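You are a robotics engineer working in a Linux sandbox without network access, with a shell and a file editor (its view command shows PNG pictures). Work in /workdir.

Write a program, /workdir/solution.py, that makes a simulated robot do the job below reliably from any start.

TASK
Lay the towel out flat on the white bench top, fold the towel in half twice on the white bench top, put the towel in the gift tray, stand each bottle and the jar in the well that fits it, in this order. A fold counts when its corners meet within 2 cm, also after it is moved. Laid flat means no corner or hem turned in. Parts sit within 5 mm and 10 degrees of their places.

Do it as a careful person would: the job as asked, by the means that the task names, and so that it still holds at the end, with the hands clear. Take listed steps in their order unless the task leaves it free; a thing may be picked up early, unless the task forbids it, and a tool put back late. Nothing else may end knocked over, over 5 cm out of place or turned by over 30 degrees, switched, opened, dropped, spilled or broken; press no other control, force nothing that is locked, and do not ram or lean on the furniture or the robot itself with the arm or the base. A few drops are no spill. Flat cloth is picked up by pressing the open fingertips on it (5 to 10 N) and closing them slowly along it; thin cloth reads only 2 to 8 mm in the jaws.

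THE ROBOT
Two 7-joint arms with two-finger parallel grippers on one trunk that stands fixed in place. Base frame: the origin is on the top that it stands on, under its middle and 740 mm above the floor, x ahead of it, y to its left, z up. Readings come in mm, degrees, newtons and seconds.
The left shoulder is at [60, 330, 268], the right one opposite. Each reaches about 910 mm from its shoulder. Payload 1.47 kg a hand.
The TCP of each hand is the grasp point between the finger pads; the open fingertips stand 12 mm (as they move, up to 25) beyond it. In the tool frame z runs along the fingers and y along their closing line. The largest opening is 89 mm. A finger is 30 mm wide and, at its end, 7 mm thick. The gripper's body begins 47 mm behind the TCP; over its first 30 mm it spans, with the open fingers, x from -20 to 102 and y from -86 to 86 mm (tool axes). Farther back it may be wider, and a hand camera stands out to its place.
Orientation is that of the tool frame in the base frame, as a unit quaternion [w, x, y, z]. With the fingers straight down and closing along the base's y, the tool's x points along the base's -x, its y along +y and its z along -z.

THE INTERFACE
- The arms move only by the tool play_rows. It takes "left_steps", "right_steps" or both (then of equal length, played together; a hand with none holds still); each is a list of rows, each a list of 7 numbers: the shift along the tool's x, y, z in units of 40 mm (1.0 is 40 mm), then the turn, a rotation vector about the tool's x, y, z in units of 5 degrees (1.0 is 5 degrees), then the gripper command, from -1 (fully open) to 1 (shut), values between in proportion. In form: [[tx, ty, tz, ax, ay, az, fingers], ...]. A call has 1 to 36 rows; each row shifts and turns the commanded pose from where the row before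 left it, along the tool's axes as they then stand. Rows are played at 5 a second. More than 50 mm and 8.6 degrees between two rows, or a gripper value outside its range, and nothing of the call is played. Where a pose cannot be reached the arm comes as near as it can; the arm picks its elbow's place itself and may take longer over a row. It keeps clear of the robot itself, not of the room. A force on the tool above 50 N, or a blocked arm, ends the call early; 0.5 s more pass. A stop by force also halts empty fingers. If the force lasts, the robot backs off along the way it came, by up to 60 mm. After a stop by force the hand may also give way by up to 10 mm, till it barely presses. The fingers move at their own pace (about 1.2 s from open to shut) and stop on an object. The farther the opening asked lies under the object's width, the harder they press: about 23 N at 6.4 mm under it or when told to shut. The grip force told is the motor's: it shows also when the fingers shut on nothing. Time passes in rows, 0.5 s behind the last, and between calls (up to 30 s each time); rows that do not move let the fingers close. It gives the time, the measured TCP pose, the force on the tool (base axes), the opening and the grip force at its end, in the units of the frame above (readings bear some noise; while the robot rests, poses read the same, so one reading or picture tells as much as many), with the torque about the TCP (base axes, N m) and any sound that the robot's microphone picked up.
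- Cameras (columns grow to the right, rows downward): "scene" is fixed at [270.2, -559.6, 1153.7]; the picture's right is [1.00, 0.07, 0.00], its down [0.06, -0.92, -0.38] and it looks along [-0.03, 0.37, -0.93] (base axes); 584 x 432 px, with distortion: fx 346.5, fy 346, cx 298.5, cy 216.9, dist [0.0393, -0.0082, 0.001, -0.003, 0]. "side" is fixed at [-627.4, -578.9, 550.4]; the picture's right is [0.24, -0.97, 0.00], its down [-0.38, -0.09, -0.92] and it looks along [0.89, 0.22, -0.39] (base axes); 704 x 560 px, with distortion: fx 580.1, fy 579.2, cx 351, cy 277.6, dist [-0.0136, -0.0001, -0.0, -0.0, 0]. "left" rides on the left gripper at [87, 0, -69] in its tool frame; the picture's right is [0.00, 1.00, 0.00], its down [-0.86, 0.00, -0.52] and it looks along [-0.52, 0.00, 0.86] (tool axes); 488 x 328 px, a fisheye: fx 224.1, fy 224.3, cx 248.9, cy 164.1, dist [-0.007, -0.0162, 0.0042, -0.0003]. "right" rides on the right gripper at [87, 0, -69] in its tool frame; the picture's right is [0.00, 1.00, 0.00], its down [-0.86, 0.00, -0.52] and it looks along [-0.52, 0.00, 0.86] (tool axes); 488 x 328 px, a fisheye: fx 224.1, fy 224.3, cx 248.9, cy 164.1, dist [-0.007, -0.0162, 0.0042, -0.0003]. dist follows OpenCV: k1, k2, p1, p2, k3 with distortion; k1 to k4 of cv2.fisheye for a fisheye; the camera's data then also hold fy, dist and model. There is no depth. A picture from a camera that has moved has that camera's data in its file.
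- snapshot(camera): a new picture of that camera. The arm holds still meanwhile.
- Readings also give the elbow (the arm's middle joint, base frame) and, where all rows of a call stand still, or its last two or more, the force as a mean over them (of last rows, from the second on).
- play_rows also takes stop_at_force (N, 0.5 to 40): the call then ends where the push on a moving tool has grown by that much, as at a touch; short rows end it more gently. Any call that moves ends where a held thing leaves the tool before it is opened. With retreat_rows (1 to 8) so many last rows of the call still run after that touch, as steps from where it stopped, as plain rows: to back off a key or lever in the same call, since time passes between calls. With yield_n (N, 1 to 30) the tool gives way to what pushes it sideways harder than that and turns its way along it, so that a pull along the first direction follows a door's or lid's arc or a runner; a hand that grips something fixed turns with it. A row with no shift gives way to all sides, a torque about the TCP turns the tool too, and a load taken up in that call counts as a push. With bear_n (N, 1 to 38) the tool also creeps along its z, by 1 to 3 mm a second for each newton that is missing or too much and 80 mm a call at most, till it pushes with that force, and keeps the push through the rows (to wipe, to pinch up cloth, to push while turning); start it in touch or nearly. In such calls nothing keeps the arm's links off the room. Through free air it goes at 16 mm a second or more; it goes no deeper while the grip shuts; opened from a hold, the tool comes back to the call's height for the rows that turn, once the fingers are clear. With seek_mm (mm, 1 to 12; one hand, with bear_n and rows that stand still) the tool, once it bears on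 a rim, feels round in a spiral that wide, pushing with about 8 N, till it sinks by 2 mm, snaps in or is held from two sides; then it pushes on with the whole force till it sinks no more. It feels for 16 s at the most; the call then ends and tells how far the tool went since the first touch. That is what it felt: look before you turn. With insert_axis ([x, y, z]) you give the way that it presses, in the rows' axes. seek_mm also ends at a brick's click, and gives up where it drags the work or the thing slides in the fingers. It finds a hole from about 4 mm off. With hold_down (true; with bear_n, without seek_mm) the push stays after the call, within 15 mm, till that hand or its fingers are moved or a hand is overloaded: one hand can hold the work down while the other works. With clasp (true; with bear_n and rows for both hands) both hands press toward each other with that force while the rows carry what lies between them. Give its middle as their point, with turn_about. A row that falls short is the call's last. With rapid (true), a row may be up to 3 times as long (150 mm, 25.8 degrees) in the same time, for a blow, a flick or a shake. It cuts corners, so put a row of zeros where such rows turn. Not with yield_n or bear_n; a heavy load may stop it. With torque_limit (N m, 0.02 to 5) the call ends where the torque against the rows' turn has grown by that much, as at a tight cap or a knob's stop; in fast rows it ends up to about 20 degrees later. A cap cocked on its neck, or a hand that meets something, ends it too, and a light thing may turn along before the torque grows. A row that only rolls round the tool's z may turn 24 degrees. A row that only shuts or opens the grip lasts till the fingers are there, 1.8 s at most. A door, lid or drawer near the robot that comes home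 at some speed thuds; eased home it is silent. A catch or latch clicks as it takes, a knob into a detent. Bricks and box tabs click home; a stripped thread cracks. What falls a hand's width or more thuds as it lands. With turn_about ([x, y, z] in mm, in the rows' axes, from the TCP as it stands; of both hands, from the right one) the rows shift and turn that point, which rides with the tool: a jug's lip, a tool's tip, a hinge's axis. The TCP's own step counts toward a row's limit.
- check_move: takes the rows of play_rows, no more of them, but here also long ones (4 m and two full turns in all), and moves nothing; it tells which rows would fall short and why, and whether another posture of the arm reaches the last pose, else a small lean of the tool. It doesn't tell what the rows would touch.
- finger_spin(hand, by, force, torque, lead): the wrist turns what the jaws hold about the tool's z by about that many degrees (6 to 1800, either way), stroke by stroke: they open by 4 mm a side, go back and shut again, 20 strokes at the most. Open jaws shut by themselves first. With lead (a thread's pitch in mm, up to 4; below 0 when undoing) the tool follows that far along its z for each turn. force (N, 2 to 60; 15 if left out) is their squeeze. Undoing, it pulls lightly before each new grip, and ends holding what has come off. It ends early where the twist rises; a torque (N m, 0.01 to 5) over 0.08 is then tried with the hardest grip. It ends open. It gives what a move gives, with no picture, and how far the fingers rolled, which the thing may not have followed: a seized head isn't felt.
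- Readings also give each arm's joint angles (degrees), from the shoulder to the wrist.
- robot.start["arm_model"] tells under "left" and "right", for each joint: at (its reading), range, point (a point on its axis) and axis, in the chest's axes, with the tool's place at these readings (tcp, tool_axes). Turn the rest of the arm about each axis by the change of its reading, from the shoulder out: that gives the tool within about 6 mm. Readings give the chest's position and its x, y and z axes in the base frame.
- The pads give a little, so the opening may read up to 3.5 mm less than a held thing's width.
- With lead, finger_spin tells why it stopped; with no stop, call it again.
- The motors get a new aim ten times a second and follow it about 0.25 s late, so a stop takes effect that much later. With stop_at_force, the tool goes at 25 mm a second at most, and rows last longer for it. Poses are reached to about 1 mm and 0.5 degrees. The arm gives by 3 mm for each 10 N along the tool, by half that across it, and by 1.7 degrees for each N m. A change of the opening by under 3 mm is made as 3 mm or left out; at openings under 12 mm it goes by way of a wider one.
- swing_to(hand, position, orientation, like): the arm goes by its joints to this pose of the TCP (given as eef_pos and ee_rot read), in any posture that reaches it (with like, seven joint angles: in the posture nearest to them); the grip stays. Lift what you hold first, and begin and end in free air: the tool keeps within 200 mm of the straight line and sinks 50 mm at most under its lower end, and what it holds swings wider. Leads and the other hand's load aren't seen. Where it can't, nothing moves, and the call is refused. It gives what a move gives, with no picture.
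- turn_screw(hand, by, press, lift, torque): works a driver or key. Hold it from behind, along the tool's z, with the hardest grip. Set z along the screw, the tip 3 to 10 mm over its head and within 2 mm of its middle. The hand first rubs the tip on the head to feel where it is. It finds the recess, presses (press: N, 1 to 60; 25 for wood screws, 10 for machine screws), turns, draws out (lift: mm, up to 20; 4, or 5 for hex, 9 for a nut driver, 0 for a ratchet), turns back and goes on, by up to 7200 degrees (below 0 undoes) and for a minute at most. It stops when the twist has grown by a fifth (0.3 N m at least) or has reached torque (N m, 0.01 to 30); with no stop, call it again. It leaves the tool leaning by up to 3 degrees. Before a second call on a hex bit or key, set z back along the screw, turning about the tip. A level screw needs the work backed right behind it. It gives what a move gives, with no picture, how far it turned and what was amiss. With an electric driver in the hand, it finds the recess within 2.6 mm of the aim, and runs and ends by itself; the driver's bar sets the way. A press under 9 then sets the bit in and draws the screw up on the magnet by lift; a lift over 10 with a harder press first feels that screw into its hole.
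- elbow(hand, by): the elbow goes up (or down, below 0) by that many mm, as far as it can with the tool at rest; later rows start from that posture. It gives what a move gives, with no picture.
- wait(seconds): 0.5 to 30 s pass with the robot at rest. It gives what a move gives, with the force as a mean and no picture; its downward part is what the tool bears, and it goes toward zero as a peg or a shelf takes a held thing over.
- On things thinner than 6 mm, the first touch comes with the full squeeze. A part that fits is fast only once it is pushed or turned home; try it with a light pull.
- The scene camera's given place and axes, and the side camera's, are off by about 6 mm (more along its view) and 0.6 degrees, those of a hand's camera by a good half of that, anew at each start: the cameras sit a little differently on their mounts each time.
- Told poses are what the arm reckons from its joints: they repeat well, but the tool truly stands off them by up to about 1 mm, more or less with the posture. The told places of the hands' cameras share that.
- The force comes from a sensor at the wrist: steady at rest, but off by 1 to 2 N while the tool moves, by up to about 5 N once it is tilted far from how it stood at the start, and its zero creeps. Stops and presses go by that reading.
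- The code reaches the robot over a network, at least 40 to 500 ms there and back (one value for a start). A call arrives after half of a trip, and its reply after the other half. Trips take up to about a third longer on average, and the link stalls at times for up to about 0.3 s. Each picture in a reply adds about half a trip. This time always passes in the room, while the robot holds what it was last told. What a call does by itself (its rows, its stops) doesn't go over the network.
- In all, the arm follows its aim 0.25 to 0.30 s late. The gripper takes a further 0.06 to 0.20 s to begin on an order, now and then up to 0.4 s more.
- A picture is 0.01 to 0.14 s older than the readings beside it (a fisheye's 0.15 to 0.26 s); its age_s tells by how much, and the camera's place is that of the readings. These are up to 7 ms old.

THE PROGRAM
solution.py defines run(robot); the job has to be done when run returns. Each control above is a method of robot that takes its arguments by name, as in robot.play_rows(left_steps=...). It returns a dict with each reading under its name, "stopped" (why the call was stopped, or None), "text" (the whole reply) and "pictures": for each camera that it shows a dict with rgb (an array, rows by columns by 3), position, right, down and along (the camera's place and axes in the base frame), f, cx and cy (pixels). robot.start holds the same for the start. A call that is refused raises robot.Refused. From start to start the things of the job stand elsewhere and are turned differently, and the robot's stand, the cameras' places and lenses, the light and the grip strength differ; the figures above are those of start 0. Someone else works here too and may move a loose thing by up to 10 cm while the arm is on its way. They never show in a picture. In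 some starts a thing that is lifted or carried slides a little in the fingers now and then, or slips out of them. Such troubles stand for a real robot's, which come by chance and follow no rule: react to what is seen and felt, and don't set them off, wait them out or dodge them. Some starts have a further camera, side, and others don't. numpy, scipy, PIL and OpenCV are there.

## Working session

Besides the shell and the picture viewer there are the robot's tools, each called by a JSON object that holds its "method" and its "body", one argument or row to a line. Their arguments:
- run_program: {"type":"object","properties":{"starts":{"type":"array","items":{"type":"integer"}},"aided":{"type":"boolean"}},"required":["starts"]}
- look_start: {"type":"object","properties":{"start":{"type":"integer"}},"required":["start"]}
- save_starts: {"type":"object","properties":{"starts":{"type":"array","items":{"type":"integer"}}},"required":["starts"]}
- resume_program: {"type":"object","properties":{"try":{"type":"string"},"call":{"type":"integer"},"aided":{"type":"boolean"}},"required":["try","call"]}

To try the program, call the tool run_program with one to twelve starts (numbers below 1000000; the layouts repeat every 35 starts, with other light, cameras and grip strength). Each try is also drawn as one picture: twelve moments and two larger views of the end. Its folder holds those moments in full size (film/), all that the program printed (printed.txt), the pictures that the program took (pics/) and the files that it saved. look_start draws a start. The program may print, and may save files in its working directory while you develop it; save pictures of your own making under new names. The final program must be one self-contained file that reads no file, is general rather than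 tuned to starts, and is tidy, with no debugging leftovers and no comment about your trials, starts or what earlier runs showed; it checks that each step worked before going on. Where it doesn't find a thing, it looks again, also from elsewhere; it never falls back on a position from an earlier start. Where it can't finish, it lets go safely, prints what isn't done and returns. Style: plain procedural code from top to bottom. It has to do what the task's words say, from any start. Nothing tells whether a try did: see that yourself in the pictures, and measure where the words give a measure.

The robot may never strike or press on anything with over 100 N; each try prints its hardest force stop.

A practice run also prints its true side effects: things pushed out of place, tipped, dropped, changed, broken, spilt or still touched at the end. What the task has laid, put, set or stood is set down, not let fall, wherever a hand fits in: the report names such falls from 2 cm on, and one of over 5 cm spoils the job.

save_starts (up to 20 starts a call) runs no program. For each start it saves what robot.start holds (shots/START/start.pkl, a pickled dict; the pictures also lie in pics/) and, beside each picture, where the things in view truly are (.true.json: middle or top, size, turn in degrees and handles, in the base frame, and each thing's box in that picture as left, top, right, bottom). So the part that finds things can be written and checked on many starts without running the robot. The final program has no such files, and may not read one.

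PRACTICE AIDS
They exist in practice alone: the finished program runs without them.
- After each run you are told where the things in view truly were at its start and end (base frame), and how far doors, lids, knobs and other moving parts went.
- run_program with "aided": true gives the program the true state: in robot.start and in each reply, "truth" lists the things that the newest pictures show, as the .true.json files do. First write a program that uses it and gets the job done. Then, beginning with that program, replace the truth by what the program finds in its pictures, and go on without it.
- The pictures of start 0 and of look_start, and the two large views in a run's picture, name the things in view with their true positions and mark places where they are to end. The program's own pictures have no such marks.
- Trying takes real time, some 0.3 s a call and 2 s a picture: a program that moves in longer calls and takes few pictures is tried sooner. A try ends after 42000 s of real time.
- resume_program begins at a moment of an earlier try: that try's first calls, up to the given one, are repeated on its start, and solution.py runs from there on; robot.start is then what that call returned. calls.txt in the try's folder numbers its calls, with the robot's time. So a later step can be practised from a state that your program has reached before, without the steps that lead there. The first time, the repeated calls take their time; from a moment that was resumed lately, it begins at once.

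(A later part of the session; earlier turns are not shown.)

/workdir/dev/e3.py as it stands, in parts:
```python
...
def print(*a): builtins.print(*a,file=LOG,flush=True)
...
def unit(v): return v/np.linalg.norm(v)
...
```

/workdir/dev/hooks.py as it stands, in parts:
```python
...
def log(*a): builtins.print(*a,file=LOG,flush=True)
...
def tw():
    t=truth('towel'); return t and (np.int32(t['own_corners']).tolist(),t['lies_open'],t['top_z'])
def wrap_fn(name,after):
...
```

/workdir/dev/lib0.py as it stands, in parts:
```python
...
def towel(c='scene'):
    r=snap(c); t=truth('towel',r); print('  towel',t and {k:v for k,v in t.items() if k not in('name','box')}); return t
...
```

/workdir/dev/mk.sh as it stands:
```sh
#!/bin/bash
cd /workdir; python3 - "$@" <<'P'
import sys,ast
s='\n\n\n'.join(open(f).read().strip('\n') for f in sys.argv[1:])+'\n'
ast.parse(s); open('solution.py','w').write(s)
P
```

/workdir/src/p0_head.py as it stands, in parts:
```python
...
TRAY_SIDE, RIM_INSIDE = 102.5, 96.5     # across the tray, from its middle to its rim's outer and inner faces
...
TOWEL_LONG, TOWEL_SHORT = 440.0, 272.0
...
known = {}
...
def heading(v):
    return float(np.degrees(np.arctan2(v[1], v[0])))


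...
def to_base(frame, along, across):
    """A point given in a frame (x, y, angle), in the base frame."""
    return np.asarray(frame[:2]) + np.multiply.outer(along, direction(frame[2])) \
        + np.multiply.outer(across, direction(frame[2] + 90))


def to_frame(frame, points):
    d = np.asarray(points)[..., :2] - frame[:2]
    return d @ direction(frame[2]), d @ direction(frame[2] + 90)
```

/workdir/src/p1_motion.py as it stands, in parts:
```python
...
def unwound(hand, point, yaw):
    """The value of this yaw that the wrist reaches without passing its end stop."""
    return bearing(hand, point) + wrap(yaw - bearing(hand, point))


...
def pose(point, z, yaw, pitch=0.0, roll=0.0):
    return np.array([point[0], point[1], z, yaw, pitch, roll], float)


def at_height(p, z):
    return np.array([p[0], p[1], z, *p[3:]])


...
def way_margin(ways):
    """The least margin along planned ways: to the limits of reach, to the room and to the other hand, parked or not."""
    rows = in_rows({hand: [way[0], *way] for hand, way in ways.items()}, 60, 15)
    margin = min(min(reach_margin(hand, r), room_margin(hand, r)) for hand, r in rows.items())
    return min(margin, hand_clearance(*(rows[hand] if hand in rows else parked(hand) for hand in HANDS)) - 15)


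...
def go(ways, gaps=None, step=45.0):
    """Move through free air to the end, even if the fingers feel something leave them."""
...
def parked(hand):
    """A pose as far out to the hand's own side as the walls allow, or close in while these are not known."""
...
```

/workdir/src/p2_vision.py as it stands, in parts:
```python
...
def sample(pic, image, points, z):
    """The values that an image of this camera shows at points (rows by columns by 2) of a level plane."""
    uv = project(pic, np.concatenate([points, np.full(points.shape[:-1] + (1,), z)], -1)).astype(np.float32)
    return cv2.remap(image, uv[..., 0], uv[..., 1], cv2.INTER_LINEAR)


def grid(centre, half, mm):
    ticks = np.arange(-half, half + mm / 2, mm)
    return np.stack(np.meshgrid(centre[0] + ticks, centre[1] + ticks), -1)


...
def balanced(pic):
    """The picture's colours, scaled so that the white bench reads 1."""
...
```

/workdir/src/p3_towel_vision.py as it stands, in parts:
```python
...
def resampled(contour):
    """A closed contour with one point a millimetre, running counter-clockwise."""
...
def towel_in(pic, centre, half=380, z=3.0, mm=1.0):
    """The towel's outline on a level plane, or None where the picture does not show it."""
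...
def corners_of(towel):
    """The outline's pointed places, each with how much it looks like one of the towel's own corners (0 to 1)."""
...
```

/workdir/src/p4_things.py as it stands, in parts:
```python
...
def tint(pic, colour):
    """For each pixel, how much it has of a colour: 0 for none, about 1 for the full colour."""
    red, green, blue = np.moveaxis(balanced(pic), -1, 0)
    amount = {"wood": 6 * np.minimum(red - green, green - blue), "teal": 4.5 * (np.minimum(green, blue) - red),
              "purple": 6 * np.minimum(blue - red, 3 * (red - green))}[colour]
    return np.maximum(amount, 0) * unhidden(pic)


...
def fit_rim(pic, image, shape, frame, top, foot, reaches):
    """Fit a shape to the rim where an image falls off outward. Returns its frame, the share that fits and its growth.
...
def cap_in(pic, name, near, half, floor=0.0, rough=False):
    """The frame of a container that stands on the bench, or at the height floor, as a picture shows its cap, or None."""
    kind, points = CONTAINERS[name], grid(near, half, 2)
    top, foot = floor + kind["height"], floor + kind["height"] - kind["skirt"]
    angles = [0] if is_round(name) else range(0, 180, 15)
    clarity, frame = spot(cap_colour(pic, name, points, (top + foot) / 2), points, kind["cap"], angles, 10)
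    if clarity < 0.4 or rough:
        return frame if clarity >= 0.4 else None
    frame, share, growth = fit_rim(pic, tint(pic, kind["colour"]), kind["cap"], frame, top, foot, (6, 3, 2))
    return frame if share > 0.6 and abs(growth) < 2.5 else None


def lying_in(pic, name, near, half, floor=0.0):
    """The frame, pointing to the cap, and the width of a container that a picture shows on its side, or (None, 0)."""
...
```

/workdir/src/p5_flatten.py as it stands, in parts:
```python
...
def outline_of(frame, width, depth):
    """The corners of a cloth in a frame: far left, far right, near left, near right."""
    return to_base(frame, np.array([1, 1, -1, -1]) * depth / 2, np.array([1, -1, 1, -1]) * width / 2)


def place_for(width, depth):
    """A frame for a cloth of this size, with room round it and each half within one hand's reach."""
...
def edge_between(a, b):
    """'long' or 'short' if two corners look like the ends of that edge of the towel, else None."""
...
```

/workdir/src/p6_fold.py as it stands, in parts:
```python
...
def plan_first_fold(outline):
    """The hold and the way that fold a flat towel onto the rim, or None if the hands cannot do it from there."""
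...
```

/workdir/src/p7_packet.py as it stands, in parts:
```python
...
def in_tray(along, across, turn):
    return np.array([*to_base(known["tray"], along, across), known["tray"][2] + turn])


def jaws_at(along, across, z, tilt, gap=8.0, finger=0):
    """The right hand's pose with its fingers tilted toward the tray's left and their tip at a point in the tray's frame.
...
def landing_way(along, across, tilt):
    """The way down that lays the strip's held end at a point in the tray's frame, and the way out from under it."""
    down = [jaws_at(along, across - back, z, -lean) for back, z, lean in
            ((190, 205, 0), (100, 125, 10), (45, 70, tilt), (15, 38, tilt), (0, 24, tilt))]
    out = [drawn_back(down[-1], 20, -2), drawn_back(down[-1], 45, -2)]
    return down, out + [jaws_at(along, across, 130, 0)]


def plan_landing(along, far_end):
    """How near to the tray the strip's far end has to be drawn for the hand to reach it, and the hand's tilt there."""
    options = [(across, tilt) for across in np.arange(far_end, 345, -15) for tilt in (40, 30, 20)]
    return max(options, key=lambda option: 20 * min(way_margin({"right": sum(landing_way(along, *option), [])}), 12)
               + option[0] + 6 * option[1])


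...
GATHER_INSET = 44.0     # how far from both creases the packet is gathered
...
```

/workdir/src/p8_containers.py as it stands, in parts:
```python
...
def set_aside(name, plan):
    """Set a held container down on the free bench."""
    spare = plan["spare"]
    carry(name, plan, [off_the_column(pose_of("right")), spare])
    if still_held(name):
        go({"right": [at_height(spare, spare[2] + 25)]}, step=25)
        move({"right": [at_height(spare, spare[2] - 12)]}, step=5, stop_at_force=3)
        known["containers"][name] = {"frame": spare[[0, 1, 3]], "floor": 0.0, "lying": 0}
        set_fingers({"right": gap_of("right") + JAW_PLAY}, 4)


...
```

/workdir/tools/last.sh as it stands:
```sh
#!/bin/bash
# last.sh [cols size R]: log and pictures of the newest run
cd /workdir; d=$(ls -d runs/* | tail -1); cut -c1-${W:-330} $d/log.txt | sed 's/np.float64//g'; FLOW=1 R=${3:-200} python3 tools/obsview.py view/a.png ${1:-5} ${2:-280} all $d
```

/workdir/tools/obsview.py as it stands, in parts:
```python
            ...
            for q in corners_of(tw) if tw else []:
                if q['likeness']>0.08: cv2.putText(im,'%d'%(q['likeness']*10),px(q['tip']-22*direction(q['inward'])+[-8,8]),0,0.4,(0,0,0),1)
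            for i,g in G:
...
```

View /workdir/view/a.png

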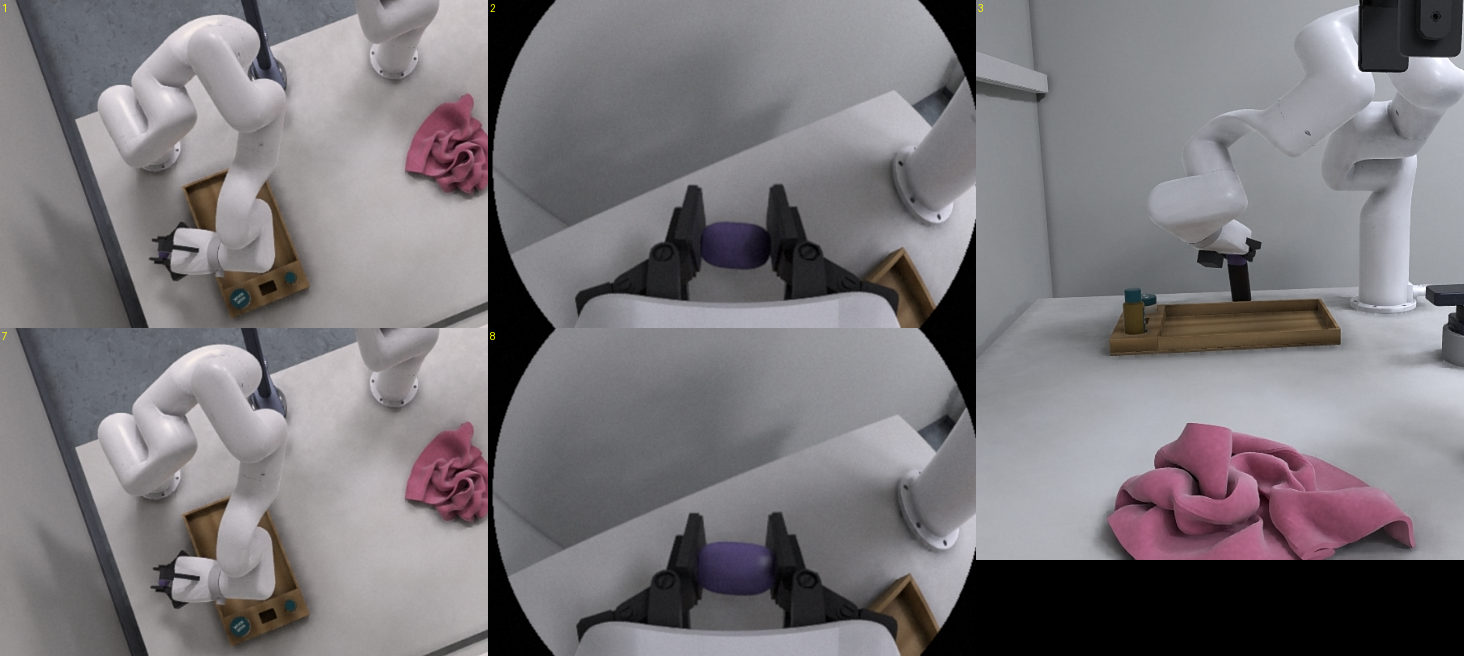

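```bash
cd /workdir; cat > /tmp/lab.py <<'P'
import pickle,glob,sys,ast,numpy as np
exec('\n'.join(open(f).read() for f in sorted(glob.glob('src/p*.py'))))
def load(d):
    f=open(d+'/obs.pkl','rb')
    while True:
        try: yield pickle.load(f)
        except Exception: break
for d in sorted(glob.glob('runs/08[234]_*')):
    try: K=ast.literal_eval(open(d+'/known.txt').read()); O=list(load(d))
    except Exception: continue
    known.update(bench=np.array(K['bench']),tray=np.array(K['tray'])); out=[]
    for o in O:
        if o.get('what')!='shampoo bottle': continue
        t=[t for t in o['all'] if 'shampoo' in t['name']]
        if not t: continue
        t=t[0]; fl=max(0,t['centre'][2]-51) if t['tilt']<5 else 0
        fr=cap_in(o['cam'],'shampoo bottle',t['centre'][:2],100,fl)
        if fr is None: continue
        a,b=np.meshgrid(np.arange(-12,13,1.),np.arange(-7,8,1.)); c=sample(o['cam'],balanced(o['cam']),to_base(fr,a,b),fl+102).reshape(-1,3)
        out.append('%s%.2f/%.2f'%('L' if t['tilt']>5 else '',c[:,2].std()/c[:,2].mean(),c[:,1].mean()/c[:,2].mean()))
    print(d,*out[:9])
P
python3 /tmp/lab.py
```

```text
runs/082_start104 0.07/0.65 0.08/0.66 0.06/0.65 0.06/0.65
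runs/082_start39 0.07/0.65 0.07/0.65 0.05/0.64
runs/082_start49 0.08/0.66 0.08/0.65 0.06/0.64
runs/082_start54 0.06/0.64 0.07/0.64 0.06/0.64
runs/082_start57 0.06/0.65 0.06/0.65 0.05/0.65
runs/082_start60 0.04/0.66 0.03/0.66 0.08/0.66 0.07/0.66 0.05/0.65
runs/082_start61 0.07/0.66 0.07/0.66 0.06/0.64
runs/082_start65 0.04/0.66 0.05/0.66 0.06/0.65
runs/082_start79 0.07/0.65 0.07/0.65 0.07/0.65
runs/082_start83 0.07/0.65 0.07/0.65 0.05/0.64
runs/083_start104 0.07/0.65 0.07/0.65 0.06/0.65
runs/083_start39 0.06/0.65 0.05/0.64 0.05/0.65
runs/083_start48 0.06/0.65 0.08/0.65 0.05/0.64
runs/083_start56 0.10/0.66 0.09/0.66 0.06/0.65
runs/083_start57 0.07/0.65 0.07/0.66 0.06/0.65
runs/083_start60 0.04/0.66 0.08/0.65 0.03/0.66 0.03/0.65 0.06/0.66 0.07/0.65 0.08/0.66 0.08/0.66 0.05/0.65
runs/083_start61 0.07/0.66 0.07/0.66 0.05/0.65
runs/083_start79 0.07/0.66 0.06/0.66 0.07/0.64
runs/084_start39 0.07/0.65 0.05/0.65 L0.18/0.74 L0.16/0.74 L0.16/0.74 L0.15/0.74 L0.16/0.74 L0.16/0.74 L0.16/0.74
runs/084_start48 0.06/0.65 0.08/0.65 0.05/0.64
runs/084_start60 0.04/0.66 0.03/0.66 0.07/0.66 0.07/0.66 0.06/0.65 0.07/0.65 0.06/0.65
```

```bash
cd /workdir; python3 - <<'P'
s=open('src/p4_things.py').read()
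s=s.replace('''    frame, share, growth = fit_rim(pic, tint(pic, kind["colour"]), kind["cap"], frame, top, foot, (6, 3, 2))
    return frame if share > 0.6 and abs(growth) < 2.5 else None
''','''    frame, share, growth = fit_rim(pic, tint(pic, kind["colour"]), kind["cap"], frame, top, foot, (6, 3, 2))
    _, green, blue = sample(pic, balanced(pic), grid(frame, 7, 1), top).mean((0, 1))
    pale_label = kind["colour"] == "purple" and green > 0.7 * blue
    return frame if share > 0.6 and abs(growth) < 2.5 and not pale_label else None
''')
open('src/p4_things.py','w').write(s)
s=open('src/p8_containers.py').read()
s=s.replace('''        go({"right": [at_height(spare, spare[2] + 25)]}, step=25)
''','')
open('src/p8_containers.py','w').write(s)
P
dev/mk.sh src/p*.py dev/hooks.py; cat /tmp/t9.py | head -60
```

```text
import glob,json,numpy as np,pickle
for k in range(35):
    T={}
    for f in glob.glob(f'shots/{k}/pics/*.true.json'):
        d=json.load(open(f)); d=d if isinstance(d,list) else d.get('truth',d.get('things'))
        T.update({t['name']:t for t in d})
    b=T['white bench top']; a=np.radians(b['yaw']+90); u=np.array([np.cos(a),np.sin(a)]); v=np.array([-u[1],u[0]]); c=np.array(b['top'][:2])+40*u-350*v
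    f=lambda n: None if n not in T else [int((np.array(T[n]['centre'][:2])-c)@w) for w in (u,v)]
    print(k,np.int32(c),[f(n) for n in ('small shampoo bottle','round conditioner bottle','small mask jar')],f('towel'))
```

```bash
cd /workdir; cat > tools/sweep.py <<'P'
import glob,time,numpy as np
exec('\n'.join(open(f).read() for f in sorted(glob.glob('src/p*.py'))))
np.set_printoptions(suppress=True,precision=0)
for tray in [(360,-600,0),(360,-400,0),(360,-300,0),(360,-250,0),(360,-200,0),(360,-150,0),(310,-550,0),(260,-500,0),(607,-382,45),(537,-311,45)]:
    known.clear(); known.update(places={},tray=np.array(tray,float)); known['bench']=np.array([*to_base(tray,-40,350),tray[2]])
    t0=time.time(); f=place_for(TOWEL_LONG,TOWEL_SHORT)
    o=resampled(outline_of(f,440,272)[[0,1,3,2]]); p=plan_first_fold(o)
    print(tray,'place',f,place_for(272.,440.),place_for(540,200),'park',parked('left')[[0,1,3]],parked('right')[[0,1,3]])
    if p is None: print('   NO FOLD'); continue
    along=to_frame(known['tray'],p[1]['right'][-1])[0]-68
    far,tilt=plan_landing(along,RIM_INSIDE+TOWEL_LONG-30)
    m_land=way_margin({'right':sum(landing_way(along,far,tilt),[])})
    m_take=way_margin({'right':[jaws_at(along,RIM_INSIDE+b,z,t,40.,-1) for b,z,t in ((-70,140,52),(-35,13,52),(2,33,32))]})
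    pk=in_tray(along,far-110,90); pt=to_base(pk,GATHER_INSET-110,GATHER_INSET-70); g=pose(pt,36,unwound('right',pt,pk[2]-135)); goal=to_base(known['tray'],-48,-30)
    m_drag=way_margin({'right':[g,pose(goal,46,unwound('right',goal,heading(goal-pt)+20))]})
    print('   along %.0f splay %d m_fold %.0f far %.0f tilt %d m_land %.0f m_take %.0f m_drag %.0f'%(along,p[0]['splay'],way_margin(p[1]),far,tilt,m_land,m_take,m_drag),'%.1fs'%(time.time()-t0))
P
python3 tools/sweep.py
```

```text
(360, -600, 0) place [440.   0.   0.] [420.   0.   0.] [420.   0.   0.] park [265. 535.   0.] [ 265. -535.    0.]
   along -30 splay 0 m_fold 56 far 506 tilt 40 m_land 105 m_take 170 m_drag 105 0.4s
(360, -400, 0) place [440.   0.   0.] [420.   0.   0.] [420.  40.   0.] park [265. 535.   0.] [ 265. -535.    0.]
   along -30 splay 0 m_fold 32 far 492 tilt 40 m_land 23 m_take 140 m_drag 105 0.4s
(360, -300, 0) place [460. 100.   0.] [420.   0.   0.] [420. 140.   0.] park [265. 535.   0.] [ 265. -535.    0.]
   along -30 splay 0 m_fold 80 far 402 tilt 40 m_land 13 m_take 130 m_drag 105 0.5s
(360, -250, 0) place [460. 140.   0.] [420.  20.   0.] [400. 200.   0.] park [265. 535.   0.] [ 265. -535.    0.]
   along -30 splay 0 m_fold 53 far 402 tilt 30 m_land 13 m_take 130 m_drag 105 0.4s
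(360, -200, 0) place [440. 200.   0.] [440.  60.   0.] [400. 240.   0.] park [265. 535.   0.] [ 265. -535.    0.]
   along -30 splay 0 m_fold 33 far 402 tilt 20 m_land 16 m_take 130 m_drag 105 0.4s
(360, -150, 0) place [440. 240.   0.] [460. 100.   0.] [400. 300.   0.] park [265. 535.   0.] [ 304. -419.   20.]
   along -30 splay 0 m_fold 31 far 356 tilt 20 m_land 12 m_take 117 m_drag 105 0.4s
(310, -550, 0) place [440.   0.   0.] [380.   0.   0.] [420.   0.   0.] park [265. 535.   0.] [ 265. -535.    0.]
   along -30 splay 0 m_fold 40 far 506 tilt 40 m_land 100 m_take 133 m_drag 68 0.4s
(260, -500, 0) place [400.   0.   0.] [340.   0.   0.] [420.   0.   0.] park [265. 535.   0.] [ 265. -535.    0.]
   along 45 splay 0 m_fold 26 far 506 tilt 40 m_land 96 m_take 138 m_drag -1 0.4s
(607, -382, 45) place [400. -40.  30.] [400.  40. -45.] [420.   0.  45.] park [268. 233. -75.] [ 265. -535.    0.]
   along -30 splay 0 m_fold 54 far 432 tilt 40 m_land 12 m_take 13 m_drag 105 0.5s
(537, -311, 45) place [400.  40.  45.] [400.  40. -45.] [340. -20.   0.] park [275. 330. -75.] [ 265. -535.    0.]
   along 45 splay 0 m_fold 20 far 402 tilt 40 m_land 21 m_take 61 m_drag 105 0.4s
```

{"method": "run_program", "body": {
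  "starts": [61],
  "aided": true
}}

```text
start 61: the program ran to its end; ended at 413 s after 159 calls; force stops 0; side effects: none; picture: runs/086_start61/film.png
truly, at the start (base frame, mm): towel middle [188.0, 87.0, 20.0], its own corners [[190.0, 25.0, 3.0], [286.0, 105.0, 3.0], [106.0, 186.0, 3.0], [159.0, -34.0, 14.0]], 31% lying open; white bench top top [220.0, -150.0, 0.0], turned -90.0 degrees; tray top [228.0, -500.0, 5.0], turned -90.0 degrees; round conditioner bottle middle [358.0, -655.0, 44.0], turned -118.0 degrees; small shampoo bottle middle [235.0, -716.0, 51.0], turned -132.0 degrees; small mask jar middle [66.0, -685.0, 23.0], turned -108.0 degrees
truly, at the end (base frame, mm): towel middle [289.0, -98.0, 13.0], its own corners [[237.0, 28.0, 6.0], [302.0, -142.0, 19.0], [238.0, 14.0, 3.0], [235.0, 13.0, 9.0]], 29% lying open; white bench top top [220.0, -150.0, 0.0], turned -90.0 degrees; tray top [228.0, -500.0, 5.0], turned -90.0 degrees; round conditioner bottle middle [358.0, -655.0, 44.0], turned -118.0 degrees; small shampoo bottle middle [235.0, -716.0, 51.0], turned -132.0 degrees; small mask jar middle [66.0, -685.0, 23.0], turned -108.0 degrees; gift tray middle [260.0, -500.0, 13.0], turned -90.0 degrees
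Not done: folding the towel into the tray; standing the bottles and the jar in their wells (it did not come out right).
```

```bash
cd /workdir; W=230 tools/last.sh 5 280 260
```

```text
[c3 6s] tray [262.6, -504.0, -0.0] ([260.0, -500.0, 13.0], -90.0, 0)
[c18 31s] mount [0.82, 2.43, -1.68, -0.48, -0.03, 0.16] [[400.1, -433.5], [399.7, -563.4], [400.1, -493.5]]
[c20 33s] tray [261.1, -498.7, -0.1] ([260.0, -500.0, 13.0], -90.0, 0)
[c24 40s] #0 look area 0.31 True ([[190, 25, 3], [286, 105, 3], [106, 186, 3], [159, -34, 14]], 0.31, 59.0)
[c29 60s]  pinch True l [160, -23, 55, 9] gap 4.8/3N F[0, 0, 0]
[c32 72s]  let_go l [421, -270, 35, 0] gap 3.2/28N F[0, 0, 0]
[c37 81s] #1 look area 0.62 True ([[405, 27, 3], [506, 213, 3], [305, -148, 4], [421, -290, 10]], 0.63, 33.0)
[c42 99s]  pinch True l [502, 201, 49, -6] gap 6.4/3N F[0, -1, 0] r [419, -274, 50, 3] gap 6.4/6N F[0, 1, 0]
[c46 106s]  span 499 l [320, 253, 490, 3] gap 4.0/28N F[0, -1, 0] r [319, -253, 490, 12] gap 2.8/28N F[0, 1, 0]
[c48 113s]  let_go l [501, 248, 34, 3] gap 4.0/27N F[0, -2, 0] r [502, -248, 34, 12] gap 2.8/28N F[0, 1, 2]
[c52 120s] #2 look area 0.59 True ([[334, 120, 3], [508, 257, 3], [289, -99, 4], [523, -242, 10]], 0.6, 22.0)
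[c57 139s]  pinch True l [347, 119, 49, 77] gap 2.8/28N F[0, -1, 0] r [517, -230, 49, 31] gap 2.8/28N F[0, 1, 0]
[c61 145s]  span 383 l [322, 196, 490, 45] gap 2.8/27N F[0, -2, -1] r [320, -197, 490, 4] gap 2.8/28N F[0, 2, 0]
[c63 152s]  let_go l [275, 191, 34, 45] gap 2.8/27N F[0, -1, -1] r [276, -192, 33, 4] gap 2.8/27N F[0, 1, 0]
[c69 164s] #3 look area 0.44 True ([[255, 192, 3], [483, 229, 16], [383, -19, 3], [281, -203, 28]], 0.45, 33.0)
[c74 182s]  pinch True l [481, 228, 52, -17] gap 6.0/3N F[0, 0, 0]
[c77 196s]  let_go l [419, -270, 32, -180] gap 2.8/28N F[0, 0, 0]
[c81 206s] #4 look area 0.51 True ([[399, -199, 3], [417, -280, 3], [380, 64, 3], [398, 217, 13]], 0.52, 30.0)
[c86 221s]  pinch True l [402, 208, 48, -164] gap 2.8/28N F[0, -1, -1] r [352, -219, 53, 111] gap 6.4/22N F[0, 0, 0]
[c90 228s]  span 459 l [320, 235, 490, -156] gap 2.8/27N F[0, -2, 0] r [321, -236, 490, 135] gap 6.0/21N F[1, 2, 0]
[c92 236s]  let_go l [320, 231, 33, -156] gap 2.8/28N F[0, -2, 1] r [317, -230, 34, 135] gap 6.0/21N F[1, 2, 1]
[c96 246s] #5 look area 0.62 True ([[443, -146, 3], [377, -268, 3], [532, 108, 4], [292, 236, 11]], 0.62, 23.0)
[c101 266s]  pinch True l [299, 228, 49, -152] gap 2.8/28N F[0, -1, 0] r [428, -139, 53, -108] gap 2.8/28N F[0, 1, 0]
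[c105 273s]  span 406 l [319, 208, 490, -173] gap 2.8/29N F[0, -2, 0] r [320, -208, 490, -135] gap 2.8/28N F[0, 2, 0]
[c107 280s]  let_go l [546, 203, 33, -173] gap 2.8/28N F[0, -2, 0] r [546, -204, 35, -135] gap 2.8/28N F[-1, 2, 2]
[c111 290s] #6 look area 0.73 True ([[278, -93, 6], [455, -298, 3], [455, 18, 3], [554, 206, 12]], 0.74, 21.0)
[c116 310s]  pinch True l [554, 196, 49, -183] gap 2.8/28N F[0, -1, 0] r [293, -92, 49, 85] gap 2.4/28N F[0, 1, 0]
[c120 318s]  span 401 l [320, 206, 490, -140] gap 2.8/28N F[-1, -2, 0] r [322, -206, 490, 135] gap 2.4/28N F[0, 2, 0]
[c122 325s]  let_go l [276, 200, 32, -140] gap 2.8/28N F[0, 0, 0] r [275, -200, 33, 135] gap 2.4/28N F[1, 0, 0]
[c126 334s] #7 look area 0.99 True ([[266, -209, 11], [537, -215, 3], [535, 222, 3], [264, 212, 14]], 1.0, 14.0)
[c126 334s] plan1 ([401.5, 2.5, 0.5], [90.0, -90.0], 0, [113.0, 98.5]) [[4, 290, 11], [275, 284, 3], [273, 721, 3], [2, 711, 14]]
[c128 340s] plan1 ([401.5, 2.5, 0.5], [90.0, -90.0], 0, [113.0, 98.5]) [[4, 290, 11], [275, 284, 3], [273, 721, 3], [2, 711, 14]]
[c133 359s]  pinch True l [400, 197, 50, 91] gap 6.0/4N F[0, 0, 0] r [403, -192, 52, -90] gap 4.4/28N F[0, 0, 0]
[c140 376s] strip True len 443 w 139..141 [[-30, 108, 50], [-19, 100, 43], [-24, 509, 3], [-25, 505, 20]]
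[c142 378s] end [-35.7, 107.6] [261.1, -498.7, -0.1] [[-30, 108, 50], [-19, 100, 43], [-24, 509, 3], [-25, 505, 20]]
[c147 389s] take_end True r [298, -410, 57, 0] gap 3.6/8N F[0, 0, -1] [[-26, 104, 51], [-20, 104, 32], [-24, 509, 3], [-25, 505, 20]]
[c147 389s] landing [506.5, 40.0]
[c154 405s] FOLD2 [[-25, 527, 6], [40, 357, 19], [-24, 513, 3], [-27, 512, 9]] 182
[c156 407s] packet False [27.5, 402.9] [166.8, 264.0] fill 0.76 None true [27.1, 400.8] 182
[c156 407s] PACK False 182
[c159 412s] clear_hands
```

View /workdir/view/a.png

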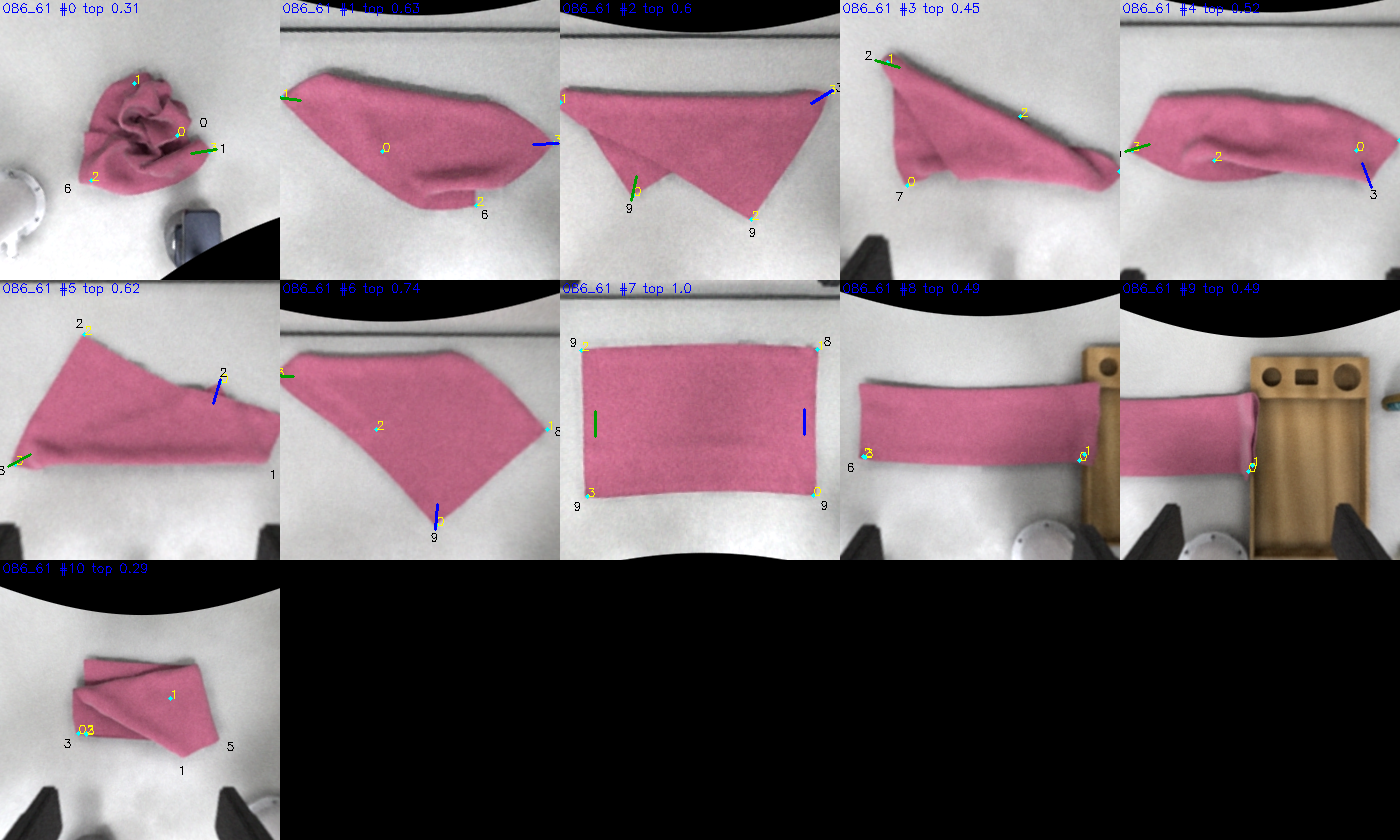

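```bash
cd /workdir; grep -n "OVERHANG" dev/src_077/*.py; grep -h -E "strip|plan1| end |take_end|slide" runs/0{58,59,60,76,77}_*/log.txt | cut -c1-220; ls runs/076_start0; grep -n OVERHANG runs/0{58,59,60,76,77}_*/*.py
```

```text
dev/src_077/p6_fold.py:7:OVERHANG = 18.0         # how far the strip's end is to stand out beyond the rim's inner face
dev/src_077/p6_fold.py:79:            target = np.array([*to_base(tray, along, RIM_INSIDE - OVERHANG + length / 2), tray[2]])
[c62 150s] plan1 ([396.8, 216.0, 1.6], [90.0, -90.0], 0, [38.0, 85.5]) [[166, 634, 3], [-107, 616, 3], [-94, 194, 9], [174, 200, 13]]
[c64 156s] plan1 ([397.0, 213.6, 1.6], [90.0, -90.0], 0, [38.0, 85.5]) [[166, 634, 3], [-107, 616, 3], [-94, 194, 9], [174, 200, 13]]
[c75 193s] strip True len 444 w 137..141 [[-95, 496, 3], [-102, 489, 3], [-103, 65, 24], [-96, 78, 8]]
[c77 196s] end None [361.7, -199.4, -0.0] [[-95, 496, 3], [-102, 489, 3], [-103, 65, 24], [-96, 78, 8]]
[c8 209s]  slide [-0.0, 14.3, 0.0] [[-93, 495, 3], [-100, 488, 3], [-103, 84, 46], [-96, 81, 29]]
[c16 224s]  slide [0.0, -4.3, 0.0] [[-93, 496, 3], [-100, 489, 3], [-103, 85, 46], [-97, 82, 29]]
[c24 240s]  slide [0.0, -4.2, 0.0] [[-98, 496, 3], [-105, 489, 3], [-107, 85, 46], [-101, 82, 29]]
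[c32 255s]  slide [0.0, -4.2, 0.0] [[-97, 496, 3], [-104, 489, 3], [-107, 85, 47], [-101, 82, 30]]
[c40 270s]  slide [0.0, -4.5, 0.0] [[-97, 495, 3], [-104, 488, 3], [-107, 84, 48], [-101, 81, 30]]
[c40 270s] end None [365.3, -197.8, 0.1] [[-97, 495, 3], [-104, 488, 3], [-107, 84, 48], [-101, 81, 30]]
[c8 209s]  slide [0.0, 10.1, 0.0] [[-95, 496, 3], [-102, 489, 3], [-105, 73, 37], [-99, 77, 19]]
[c16 224s]  slide [0.0, 5.9, 0.0] [[-95, 496, 3], [-102, 489, 3], [-105, 83, 45], [-98, 81, 27]]
[c18 227s] end [-107.0, 85.7] [361.7, -199.4, 0.0] [[-95, 496, 3], [-102, 489, 3], [-105, 83, 45], [-98, 81, 27]]
[c23 238s] take_end True r [326, -120, 52, 0] gap 4.8/22N F[0, 0, 0] [[-95, 496, 3], [-102, 489, 3], [-102, 97, 54], [-97, 88, 37]]
[c49 300s]  slide [7.2, -6.8, -1.0] [[26, 57, 9], [47, 65, 8], [73, 61, 12], [68, 53, 35]]
[c68 182s] plan1 ([399.9, -17.2, -86.4], [90.0, 90.0], 0, [38.0, 94.5]) [[-160, 234, 3], [-180, 510, 3], [251, 529, 6], [268, 268, 8]]
[c70 188s] plan1 ([399.9, -17.2, -86.4], [90.0, 90.0], 0, [38.0, 94.5]) [[-160, 234, 3], [-180, 510, 3], [251, 529, 6], [268, 268, 8]]
[c81 227s] strip True len 451 w 135..139 [[-96, 75, 28], [-104, 80, 31], [-101, 506, 13], [-99, 503, 6]]
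[c87 239s]  slide [0.0, 3.9, 0.0] [[-97, 86, 40], [-105, 91, 41], [-101, 506, 13], [-99, 503, 6]] 420
[c89 243s] end [-108.8, 94.1] [359.4, -400.6, -0.2] [[-97, 86, 40], [-105, 91, 41], [-101, 506, 13], [-99, 503, 6]]
[c96 258s] take_end False r [323, -380, 171, 0] gap 30.0/0N F[-1, 1, 0] [[-96, 104, 43], [-103, 108, 47], [-101, 506, 13], [-99, 503, 6]]
[c98 260s] end None [359.4, -400.6, -0.2] [[-96, 104, 43], [-103, 108, 47], [-101, 506, 13], [-99, 503, 6]]
[c156 426s] plan1 ([389.4, 1.5, 1.3], [90.0, -90.0], 0, [38.0, 94.5]) [[-113, 612, 3], [151, 615, 14], [163, 183, 6], [-106, 186, 3]]
[c158 433s] plan1 ([386.7, -2.2, 1.3], [90.0, -90.0], 0, [38.0, 94.5]) [[-113, 612, 3], [151, 615, 14], [163, 183, 6], [-106, 186, 3]]
[c170 479s] strip True len 452 w 137..140 [[-99, 503, 8], [-99, 501, 3], [-93, 74, 26], [-99, 81, 31]]
[c176 492s]  slide [0.0, 5.3, 0.0] [[-99, 503, 8], [-99, 501, 3], [-93, 90, 45], [-97, 95, 46]] 413
[c178 495s] end [-102.6, 97.9] [359.4, -400.6, -0.2] [[-99, 503, 8], [-99, 501, 3], [-93, 90, 45], [-97, 95, 46]]
[c185 510s] take_end False r [328, -380, 171, 0] gap 30.5/0N F[-1, 2, 0] [[-99, 503, 8], [-99, 501, 3], [-90, 103, 45], [-95, 106, 46]]
[c187 513s] end None [359.4, -400.6, -0.2] [[-99, 503, 8], [-99, 501, 3], [-90, 103, 45], [-95, 106, 46]]
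[c2 232s] end [-104.7, 82.0] [359.4, -400.6, -0.2] [[-96, 75, 28], [-104, 80, 31], [-101, 506, 13], [-99, 503, 6]]
[c7 243s] take_end True r [325, -312, 56, 0] gap 4.8/23N F[-1, 1, 0] [[-96, 94, 45], [-100, 97, 50], [-101, 506, 13], [-99, 503, 6]]
[c31 303s]  slide [12.5, -35.2, -64.7] [[68, 63, 27], [70, 68, 22], [71, 68, 15], [72, 70, 10]] 8
calls.txt
film.png
grips.pkl
joints.txt
known.txt
log.txt
obs.pkl
printed.txt
solution.py
runs/058_start4/solution.py:989:OVERHANG = 15.0         # how far the strip's end is to stand out beyond the rim's inner face
runs/058_start4/solution.py:1061:            target = np.array([*to_base(tray, along, RIM_INSIDE - OVERHANG - 16 + length / 2), tray[2]])
runs/058_start4/solution.py:1143:        excess = RIM_INSIDE - np.median(end[abs(end[:, 0] - along) < 20, 1]) - OVERHANG
runs/059_start4/solution.py:999:OVERHANG = 15.0         # how far the strip's end is to stand out beyond the rim's inner face
runs/059_start4/solution.py:1071:            target = np.array([*to_base(tray, along, RIM_INSIDE - OVERHANG - 7 + length / 2), tray[2]])
runs/059_start4/solution.py:1150:        excess = RIM_INSIDE - np.median(end[abs(end[:, 0] - along) < 20, 1]) - OVERHANG
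runs/060_start4/solution.py:995:OVERHANG = 15.0         # how far the strip's end is to stand out beyond the rim's inner face
runs/060_start4/solution.py:1067:            target = np.array([*to_base(tray, along, RIM_INSIDE - OVERHANG - 7 + length / 2), tray[2]])
runs/060_start4/solution.py:1146:        excess = RIM_INSIDE - np.median(end[abs(end[:, 0] - along) < 20, 1]) - OVERHANG
runs/076_start0/solution.py:1034:OVERHANG = 15.0         # how far the strip's end is to stand out beyond the rim's inner face
runs/076_start0/solution.py:1106:            target = np.array([*to_base(tray, along, RIM_INSIDE - OVERHANG - 7 + length / 2), tray[2]])
runs/076_start0/solution.py:1192:        excess = RIM_INSIDE - np.median(end[abs(end[:, 0] - along) < 20, 1]) - OVERHANG
runs/077_start0/solution.py:1034:OVERHANG = 18.0         # how far the strip's end is to stand out beyond the rim's inner face
runs/077_start0/solution.py:1106:            target = np.array([*to_base(tray, along, RIM_INSIDE - OVERHANG + length / 2), tray[2]])
```

```bash
cd /workdir; cat dev/e21.py dev/e22.py | cut -c1-200; for r in 039 040 041 042; do cut -c1-200 runs/${r}_*/log.txt | head -24; done
```

```text
def run(robot):
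    begin_aided(robot)
    t=look_at_towel(np.array([446.,0]),90,490); T=np.array([335.,-329,0]); Z=np.array([0,0,0.])
    F,w=middle_line(t['outline'],long_axis(t['outline'])+90)
    hold=crease_holds(F,w-40)[0]; way=folding_way(hold,T,272,-1)
    for p in way['right'][1:]: p[2]+=24
    way['left'][1][2]+=10; way['right'][1][2]+=10
    pinch(on_crease(hold['frame'],0,34,hold),50)
    go({h:[way[h][0]+[0,0,30,0,0,0]] for h in HANDS},step=25)
    go({h:[way[h][1]+[0,0,20,0,0,0]]+way[h][1:2]*4 for h in HANDS},step=30); log(now(),offs(T))
    go({h:way[h][2:5] for h in HANDS},step=48); log(offs(T),*[brief(h) for h in HANDS])
    open_over_lower_finger(HANDS,24)
    go({h:way[h][5:] for h in HANDS},step=25); log(now(),offs(T),mism())
    hand,pic=look_down(T[:2]+[0,-60],430,(0,),['right']); record(pic,'hand','top',centre=T[:2]); log(now(),offs(Z))
    K=lambda dy,z,g: jaw_pose('right',np.array([335.,-541+dy]),z,90,45,-1,g,-1)
    travel({'right':K(-70,110,50)},{'right':50}); go({'right':[K(-60,30,50)]}); shot('right','h')
    go({'right':[K(-15,20,50)]},step=15); log(now(),brief('right')); shot('right','h')
def run(robot):
    begin_aided(robot); known['gap']={'left':24,'right':50}; Z=np.zeros(3); h='left'
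    p=pose((335,-160),30,90); go({h:[at_height(pose_of(h),200),at_height(p,130)],'right':[pose_of('right')+[0,-35,5,0,0,0]]},{h:WIDEST}); move({h:[at_height(p,45)]}); move({h:[at_height(p,15)]},step=1
    play({h:np.tile(pose_of(h),(3,1))},bear_n=4); p=pose_of(h)
    for k in range(1,9):
        play({h:np.array([p+[0,3.5*k,0,0,0,0]]*2)},bear_n=4); log(now(),k*3.5,offs(Z)[2:]); shot('right','h')
[c2 135s] #0 look area 0.97 True ([[587, 209, 3], [318, 218, 3], [314, -219, 3], [585, -214, 8]], 0.98, 9.0)
[c7 160s]  pinch True l [452, 189, 50, 89] gap 4.4/25N F[0, 0, 0] r [448, -196, 49, -91] gap 4.4/24N F[0, 0, 0]
[c9 167s] [[-131, 209, 28], [-146, 208, 27], [-149, -224, 61], [-119, -217, 57]]
[[-69, 214, 6], [-75, 213, 13], [-69, -208, 15], [-66, -206, 8]] l [396, -136, 36, 90] gap 4.4/25N F[0, 0, 0] r [397, -522, 59, -90] gap 4.4/25N F[1, 0, 0]
[c12 175s] [[-70, 214, 6], [-75, 213, 13], [-69, -207, 16], [-66, -205, 8]] [5, 4, 419, 420, 421, 418]
[c14 179s] [[265, -115, 6], [260, -116, 13], [266, -536, 16], [269, -534, 8]]
[c17 183s] #2 h ([[265, -115, 6], [260, -116, 13], [266, -536, 16], [269, -534, 8]], 0.5, 37.0)
[c18 185s] r [335, -554, 54, 0] gap 50.0/0N F[-1, -1, 0]
[c19 185s] #3 h ([[265, -115, 6], [260, -116, 13], [266, -536, 16], [269, -534, 8]], 0.5, 37.0)
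[c5 196s] 3.5 [[266, -536, 16], [269, -534, 8]]
[c6 196s] #0 h ([[266, -113, 6], [261, -115, 13], [266, -536, 16], [269, -534, 8]], 0.5, 36.0)
[c7 198s] 7.0 [[264, -532, 16], [267, -529, 8]]
[c8 198s] #1 h ([[266, -108, 6], [261, -110, 13], [264, -532, 16], [267, -529, 8]], 0.5, 36.0)
[c9 199s] 10.5 [[264, -527, 17], [267, -524, 8]]
[c10 199s] #2 h ([[266, -105, 6], [261, -107, 13], [264, -527, 17], [267, -524, 8]], 0.51, 37.0)
[c11 201s] 14.0 [[264, -527, 18], [267, -522, 8]]
[c12 201s] #3 h ([[266, -103, 6], [261, -104, 13], [264, -527, 18], [267, -522, 8]], 0.51, 37.0)
[c13 202s] 17.5 [[263, -523, 32], [266, -524, 20]]
[c14 202s] #4 h ([[266, -98, 6], [261, -100, 13], [263, -523, 32], [266, -524, 20]], 0.51, 37.0)
[c15 204s] 21.0 [[263, -520, 32], [266, -521, 22]]
[c16 204s] #5 h ([[266, -94, 6], [261, -96, 13], [263, -520, 32], [266, -521, 22]], 0.51, 38.0)
[c17 205s] 24.5 [[264, -512, 41], [267, -516, 33]]
[c18 205s] #6 h ([[266, -91, 6], [261, -93, 13], [264, -512, 40], [267, -516, 33]], 0.5, 47.0)
[c19 207s] 28.0 [[265, -508, 41], [268, -512, 35]]
[c20 207s] #7 h ([[266, -87, 6], [261, -89, 13], [265, -508, 41], [268, -512, 34]], 0.5, 47.0)
[c4 211s] #0 h ([[265, -94, 6], [260, -96, 12], [263, -517, 37], [267, -521, 27]], 0.51, 43.0)
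r [332, -509, 65, 0] gap 40.1/0N F[-1, -1, 0] [[265, -94, 6], [260, -96, 12], [264, -513, 43], [267, -518, 37]]
[c6 213s] #1 h ([[265, -94, 6], [260, -96, 12], [264, -513, 43], [267, -518, 36]], 0.5, 53.0)
[c7 215s] r [333, -520, 53, 0] gap 4.8/25N F[-1, -1, 0] [[265, -94, 6], [260, -96, 12], [266, -516, 41], [268, -518, 33]]
[c8 215s] #2 h ([[265, -94, 6], [260, -96, 12], [266, -516, 41], [268, -518, 33]], 0.5, 52.0)
[c9 218s] up [[265, -94, 6], [260, -96, 12], [266, -465, 133], [272, -477, 127]]
[c10 218s] #3 h ([[265, -94, 6], [260, -96, 12], [265, -462, 135], [272, -477, 127]], 0.44, 141.0)
[c2 221s] up [[265, -94, 6], [260, -96, 12], [266, -465, 133], [273, -477, 127]]
[c3 226s] over [[265, -94, 6], [260, -96, 12], [266, -186, 126], [266, -225, 137]]
[c4 226s] #0 h ([[265, -94, 6], [260, -96, 12], [266, -187, 126], [265, -224, 137]], 0.29, 140.0)
[c5 229s] down [[265, -92, 6], [260, -94, 12], [260, -98, 26], [264, -103, 33]] r [329, -93, 44, 0] gap 4.8/24N F[1, 0, 0]
[c6 229s] #1 h ([[265, -92, 6], [260, -94, 12], [260, -98, 26], [264, -103, 33]], 0.26, 39.0)
[[265, -92, 6], [260, -94, 12], [261, -98, 25], [263, -103, 32]]
[c8 232s] #2 h ([[265, -92, 6], [260, -94, 12], [261, -98, 25], [263, -103, 32]], 0.26, 41.0)
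[c9 234s] [[265, -92, 5], [260, -94, 11], [261, -96, 19], [263, -101, 27]] [5, 5, 9, 2, 6, 8]
[c10 234s] #3 h ([[265, -92, 5], [260, -94, 11], [261, -96, 19], [263, -101, 27]], 0.26, 35.0)
```

```bash
cd /workdir; cat > tools/common.py <<'P'
import pickle,glob,sys,ast,numpy as np
exec('\n'.join(open(f).read() for f in sorted(glob.glob('/workdir/src/p*.py'))))
np.set_printoptions(suppress=True,precision=1,linewidth=200)
def load(d):
    try: f=open(d+'/obs.pkl','rb')
    except OSError: return
    while True:
        try: o=pickle.load(f)
        except Exception: break
        if isinstance(o,list): yield from o
        else: yield o
def sheet(ims,cols,out='view/a.png'):
    h,w=ims[0].shape[:2]; S=np.zeros((h*((len(ims)+cols-1)//cols),w*cols,3),np.uint8)
    for k,im in enumerate(ims): S[h*(k//cols):h*(k//cols+1),w*(k%cols):w*(k%cols+1)]=im
    cv2.imwrite(out,S[...,::-1])
P
cat > /tmp/flap.py <<'P'
exec(open('tools/common.py').read())
def hem_shows(towel,a,b):
    pic=towel['picture']; light=np.log(balanced(pic).sum(-1)+0.1)
    way=unit(b-a); L=np.linalg.norm(b-a); st=np.arange(15,L-15,2.)
    pts=a+st[:,None,None]*way+np.arange(-24,24.1,1.)[:,None]*np.array([-way[1],way[0]])
    prof=cv2.GaussianBlur(sample(pic,light,pts,6.0),(0,0),1.5,sigmaY=4)
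    g=np.maximum(prof[:,8:]+prof[:,:-8]-2*prof[:,4:-4],0).max(1)
    return np.percentile(g,[10,25,50])
ims=[]
for d in sorted(glob.glob('runs/*')):
    for k,o in enumerate(load(d)):
        t=o.get('truth')
        if o.get('tag')!='top' or not t or not 0.5<t['lies_open']<0.9 or 'centre' not in o: continue
        try: tw=towel_in(o['cam'],o['centre'])
        except Exception as e: continue
        C=corners_of(tw); P=[(a,b) for a,b in itertools.combinations(C,2) if edge_between(a,b)=='long' and max(a['likeness'],b['likeness'])>0.3]
        if len(P)<2: continue
        G=grid(tw['centre'],280,1.6); im=np.clip(sample(o['cam'],balanced(o['cam']),G,3.)*230,0,255).astype(np.uint8).copy()
        for n,(a,b) in enumerate(P):
            s=hem_shows(tw,a['tip'],b['tip']); col=[(0,0,255),(0,130,0),(0,0,0),(200,100,0)][n%4]
            for c,e in((a,b),(b,a)): cv2.line(im,tuple(np.int32((c['tip']-G[0,0])/1.6)),tuple(np.int32((c['tip']+30*unit(e['tip']-c['tip'])-G[0,0])/1.6)),col,2)
            cv2.putText(im,' '.join('%.3f'%v for v in s),(5,30+14*n),0,0.45,col)
        cv2.putText(im,d[5:]+' #%d'%k,(5,14),0,0.45,(0,0,0)); ims.append(im)
print(len(ims)); sheet(ims[-12:],4)
P
python3 /tmp/flap.py
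```

```text
10
```

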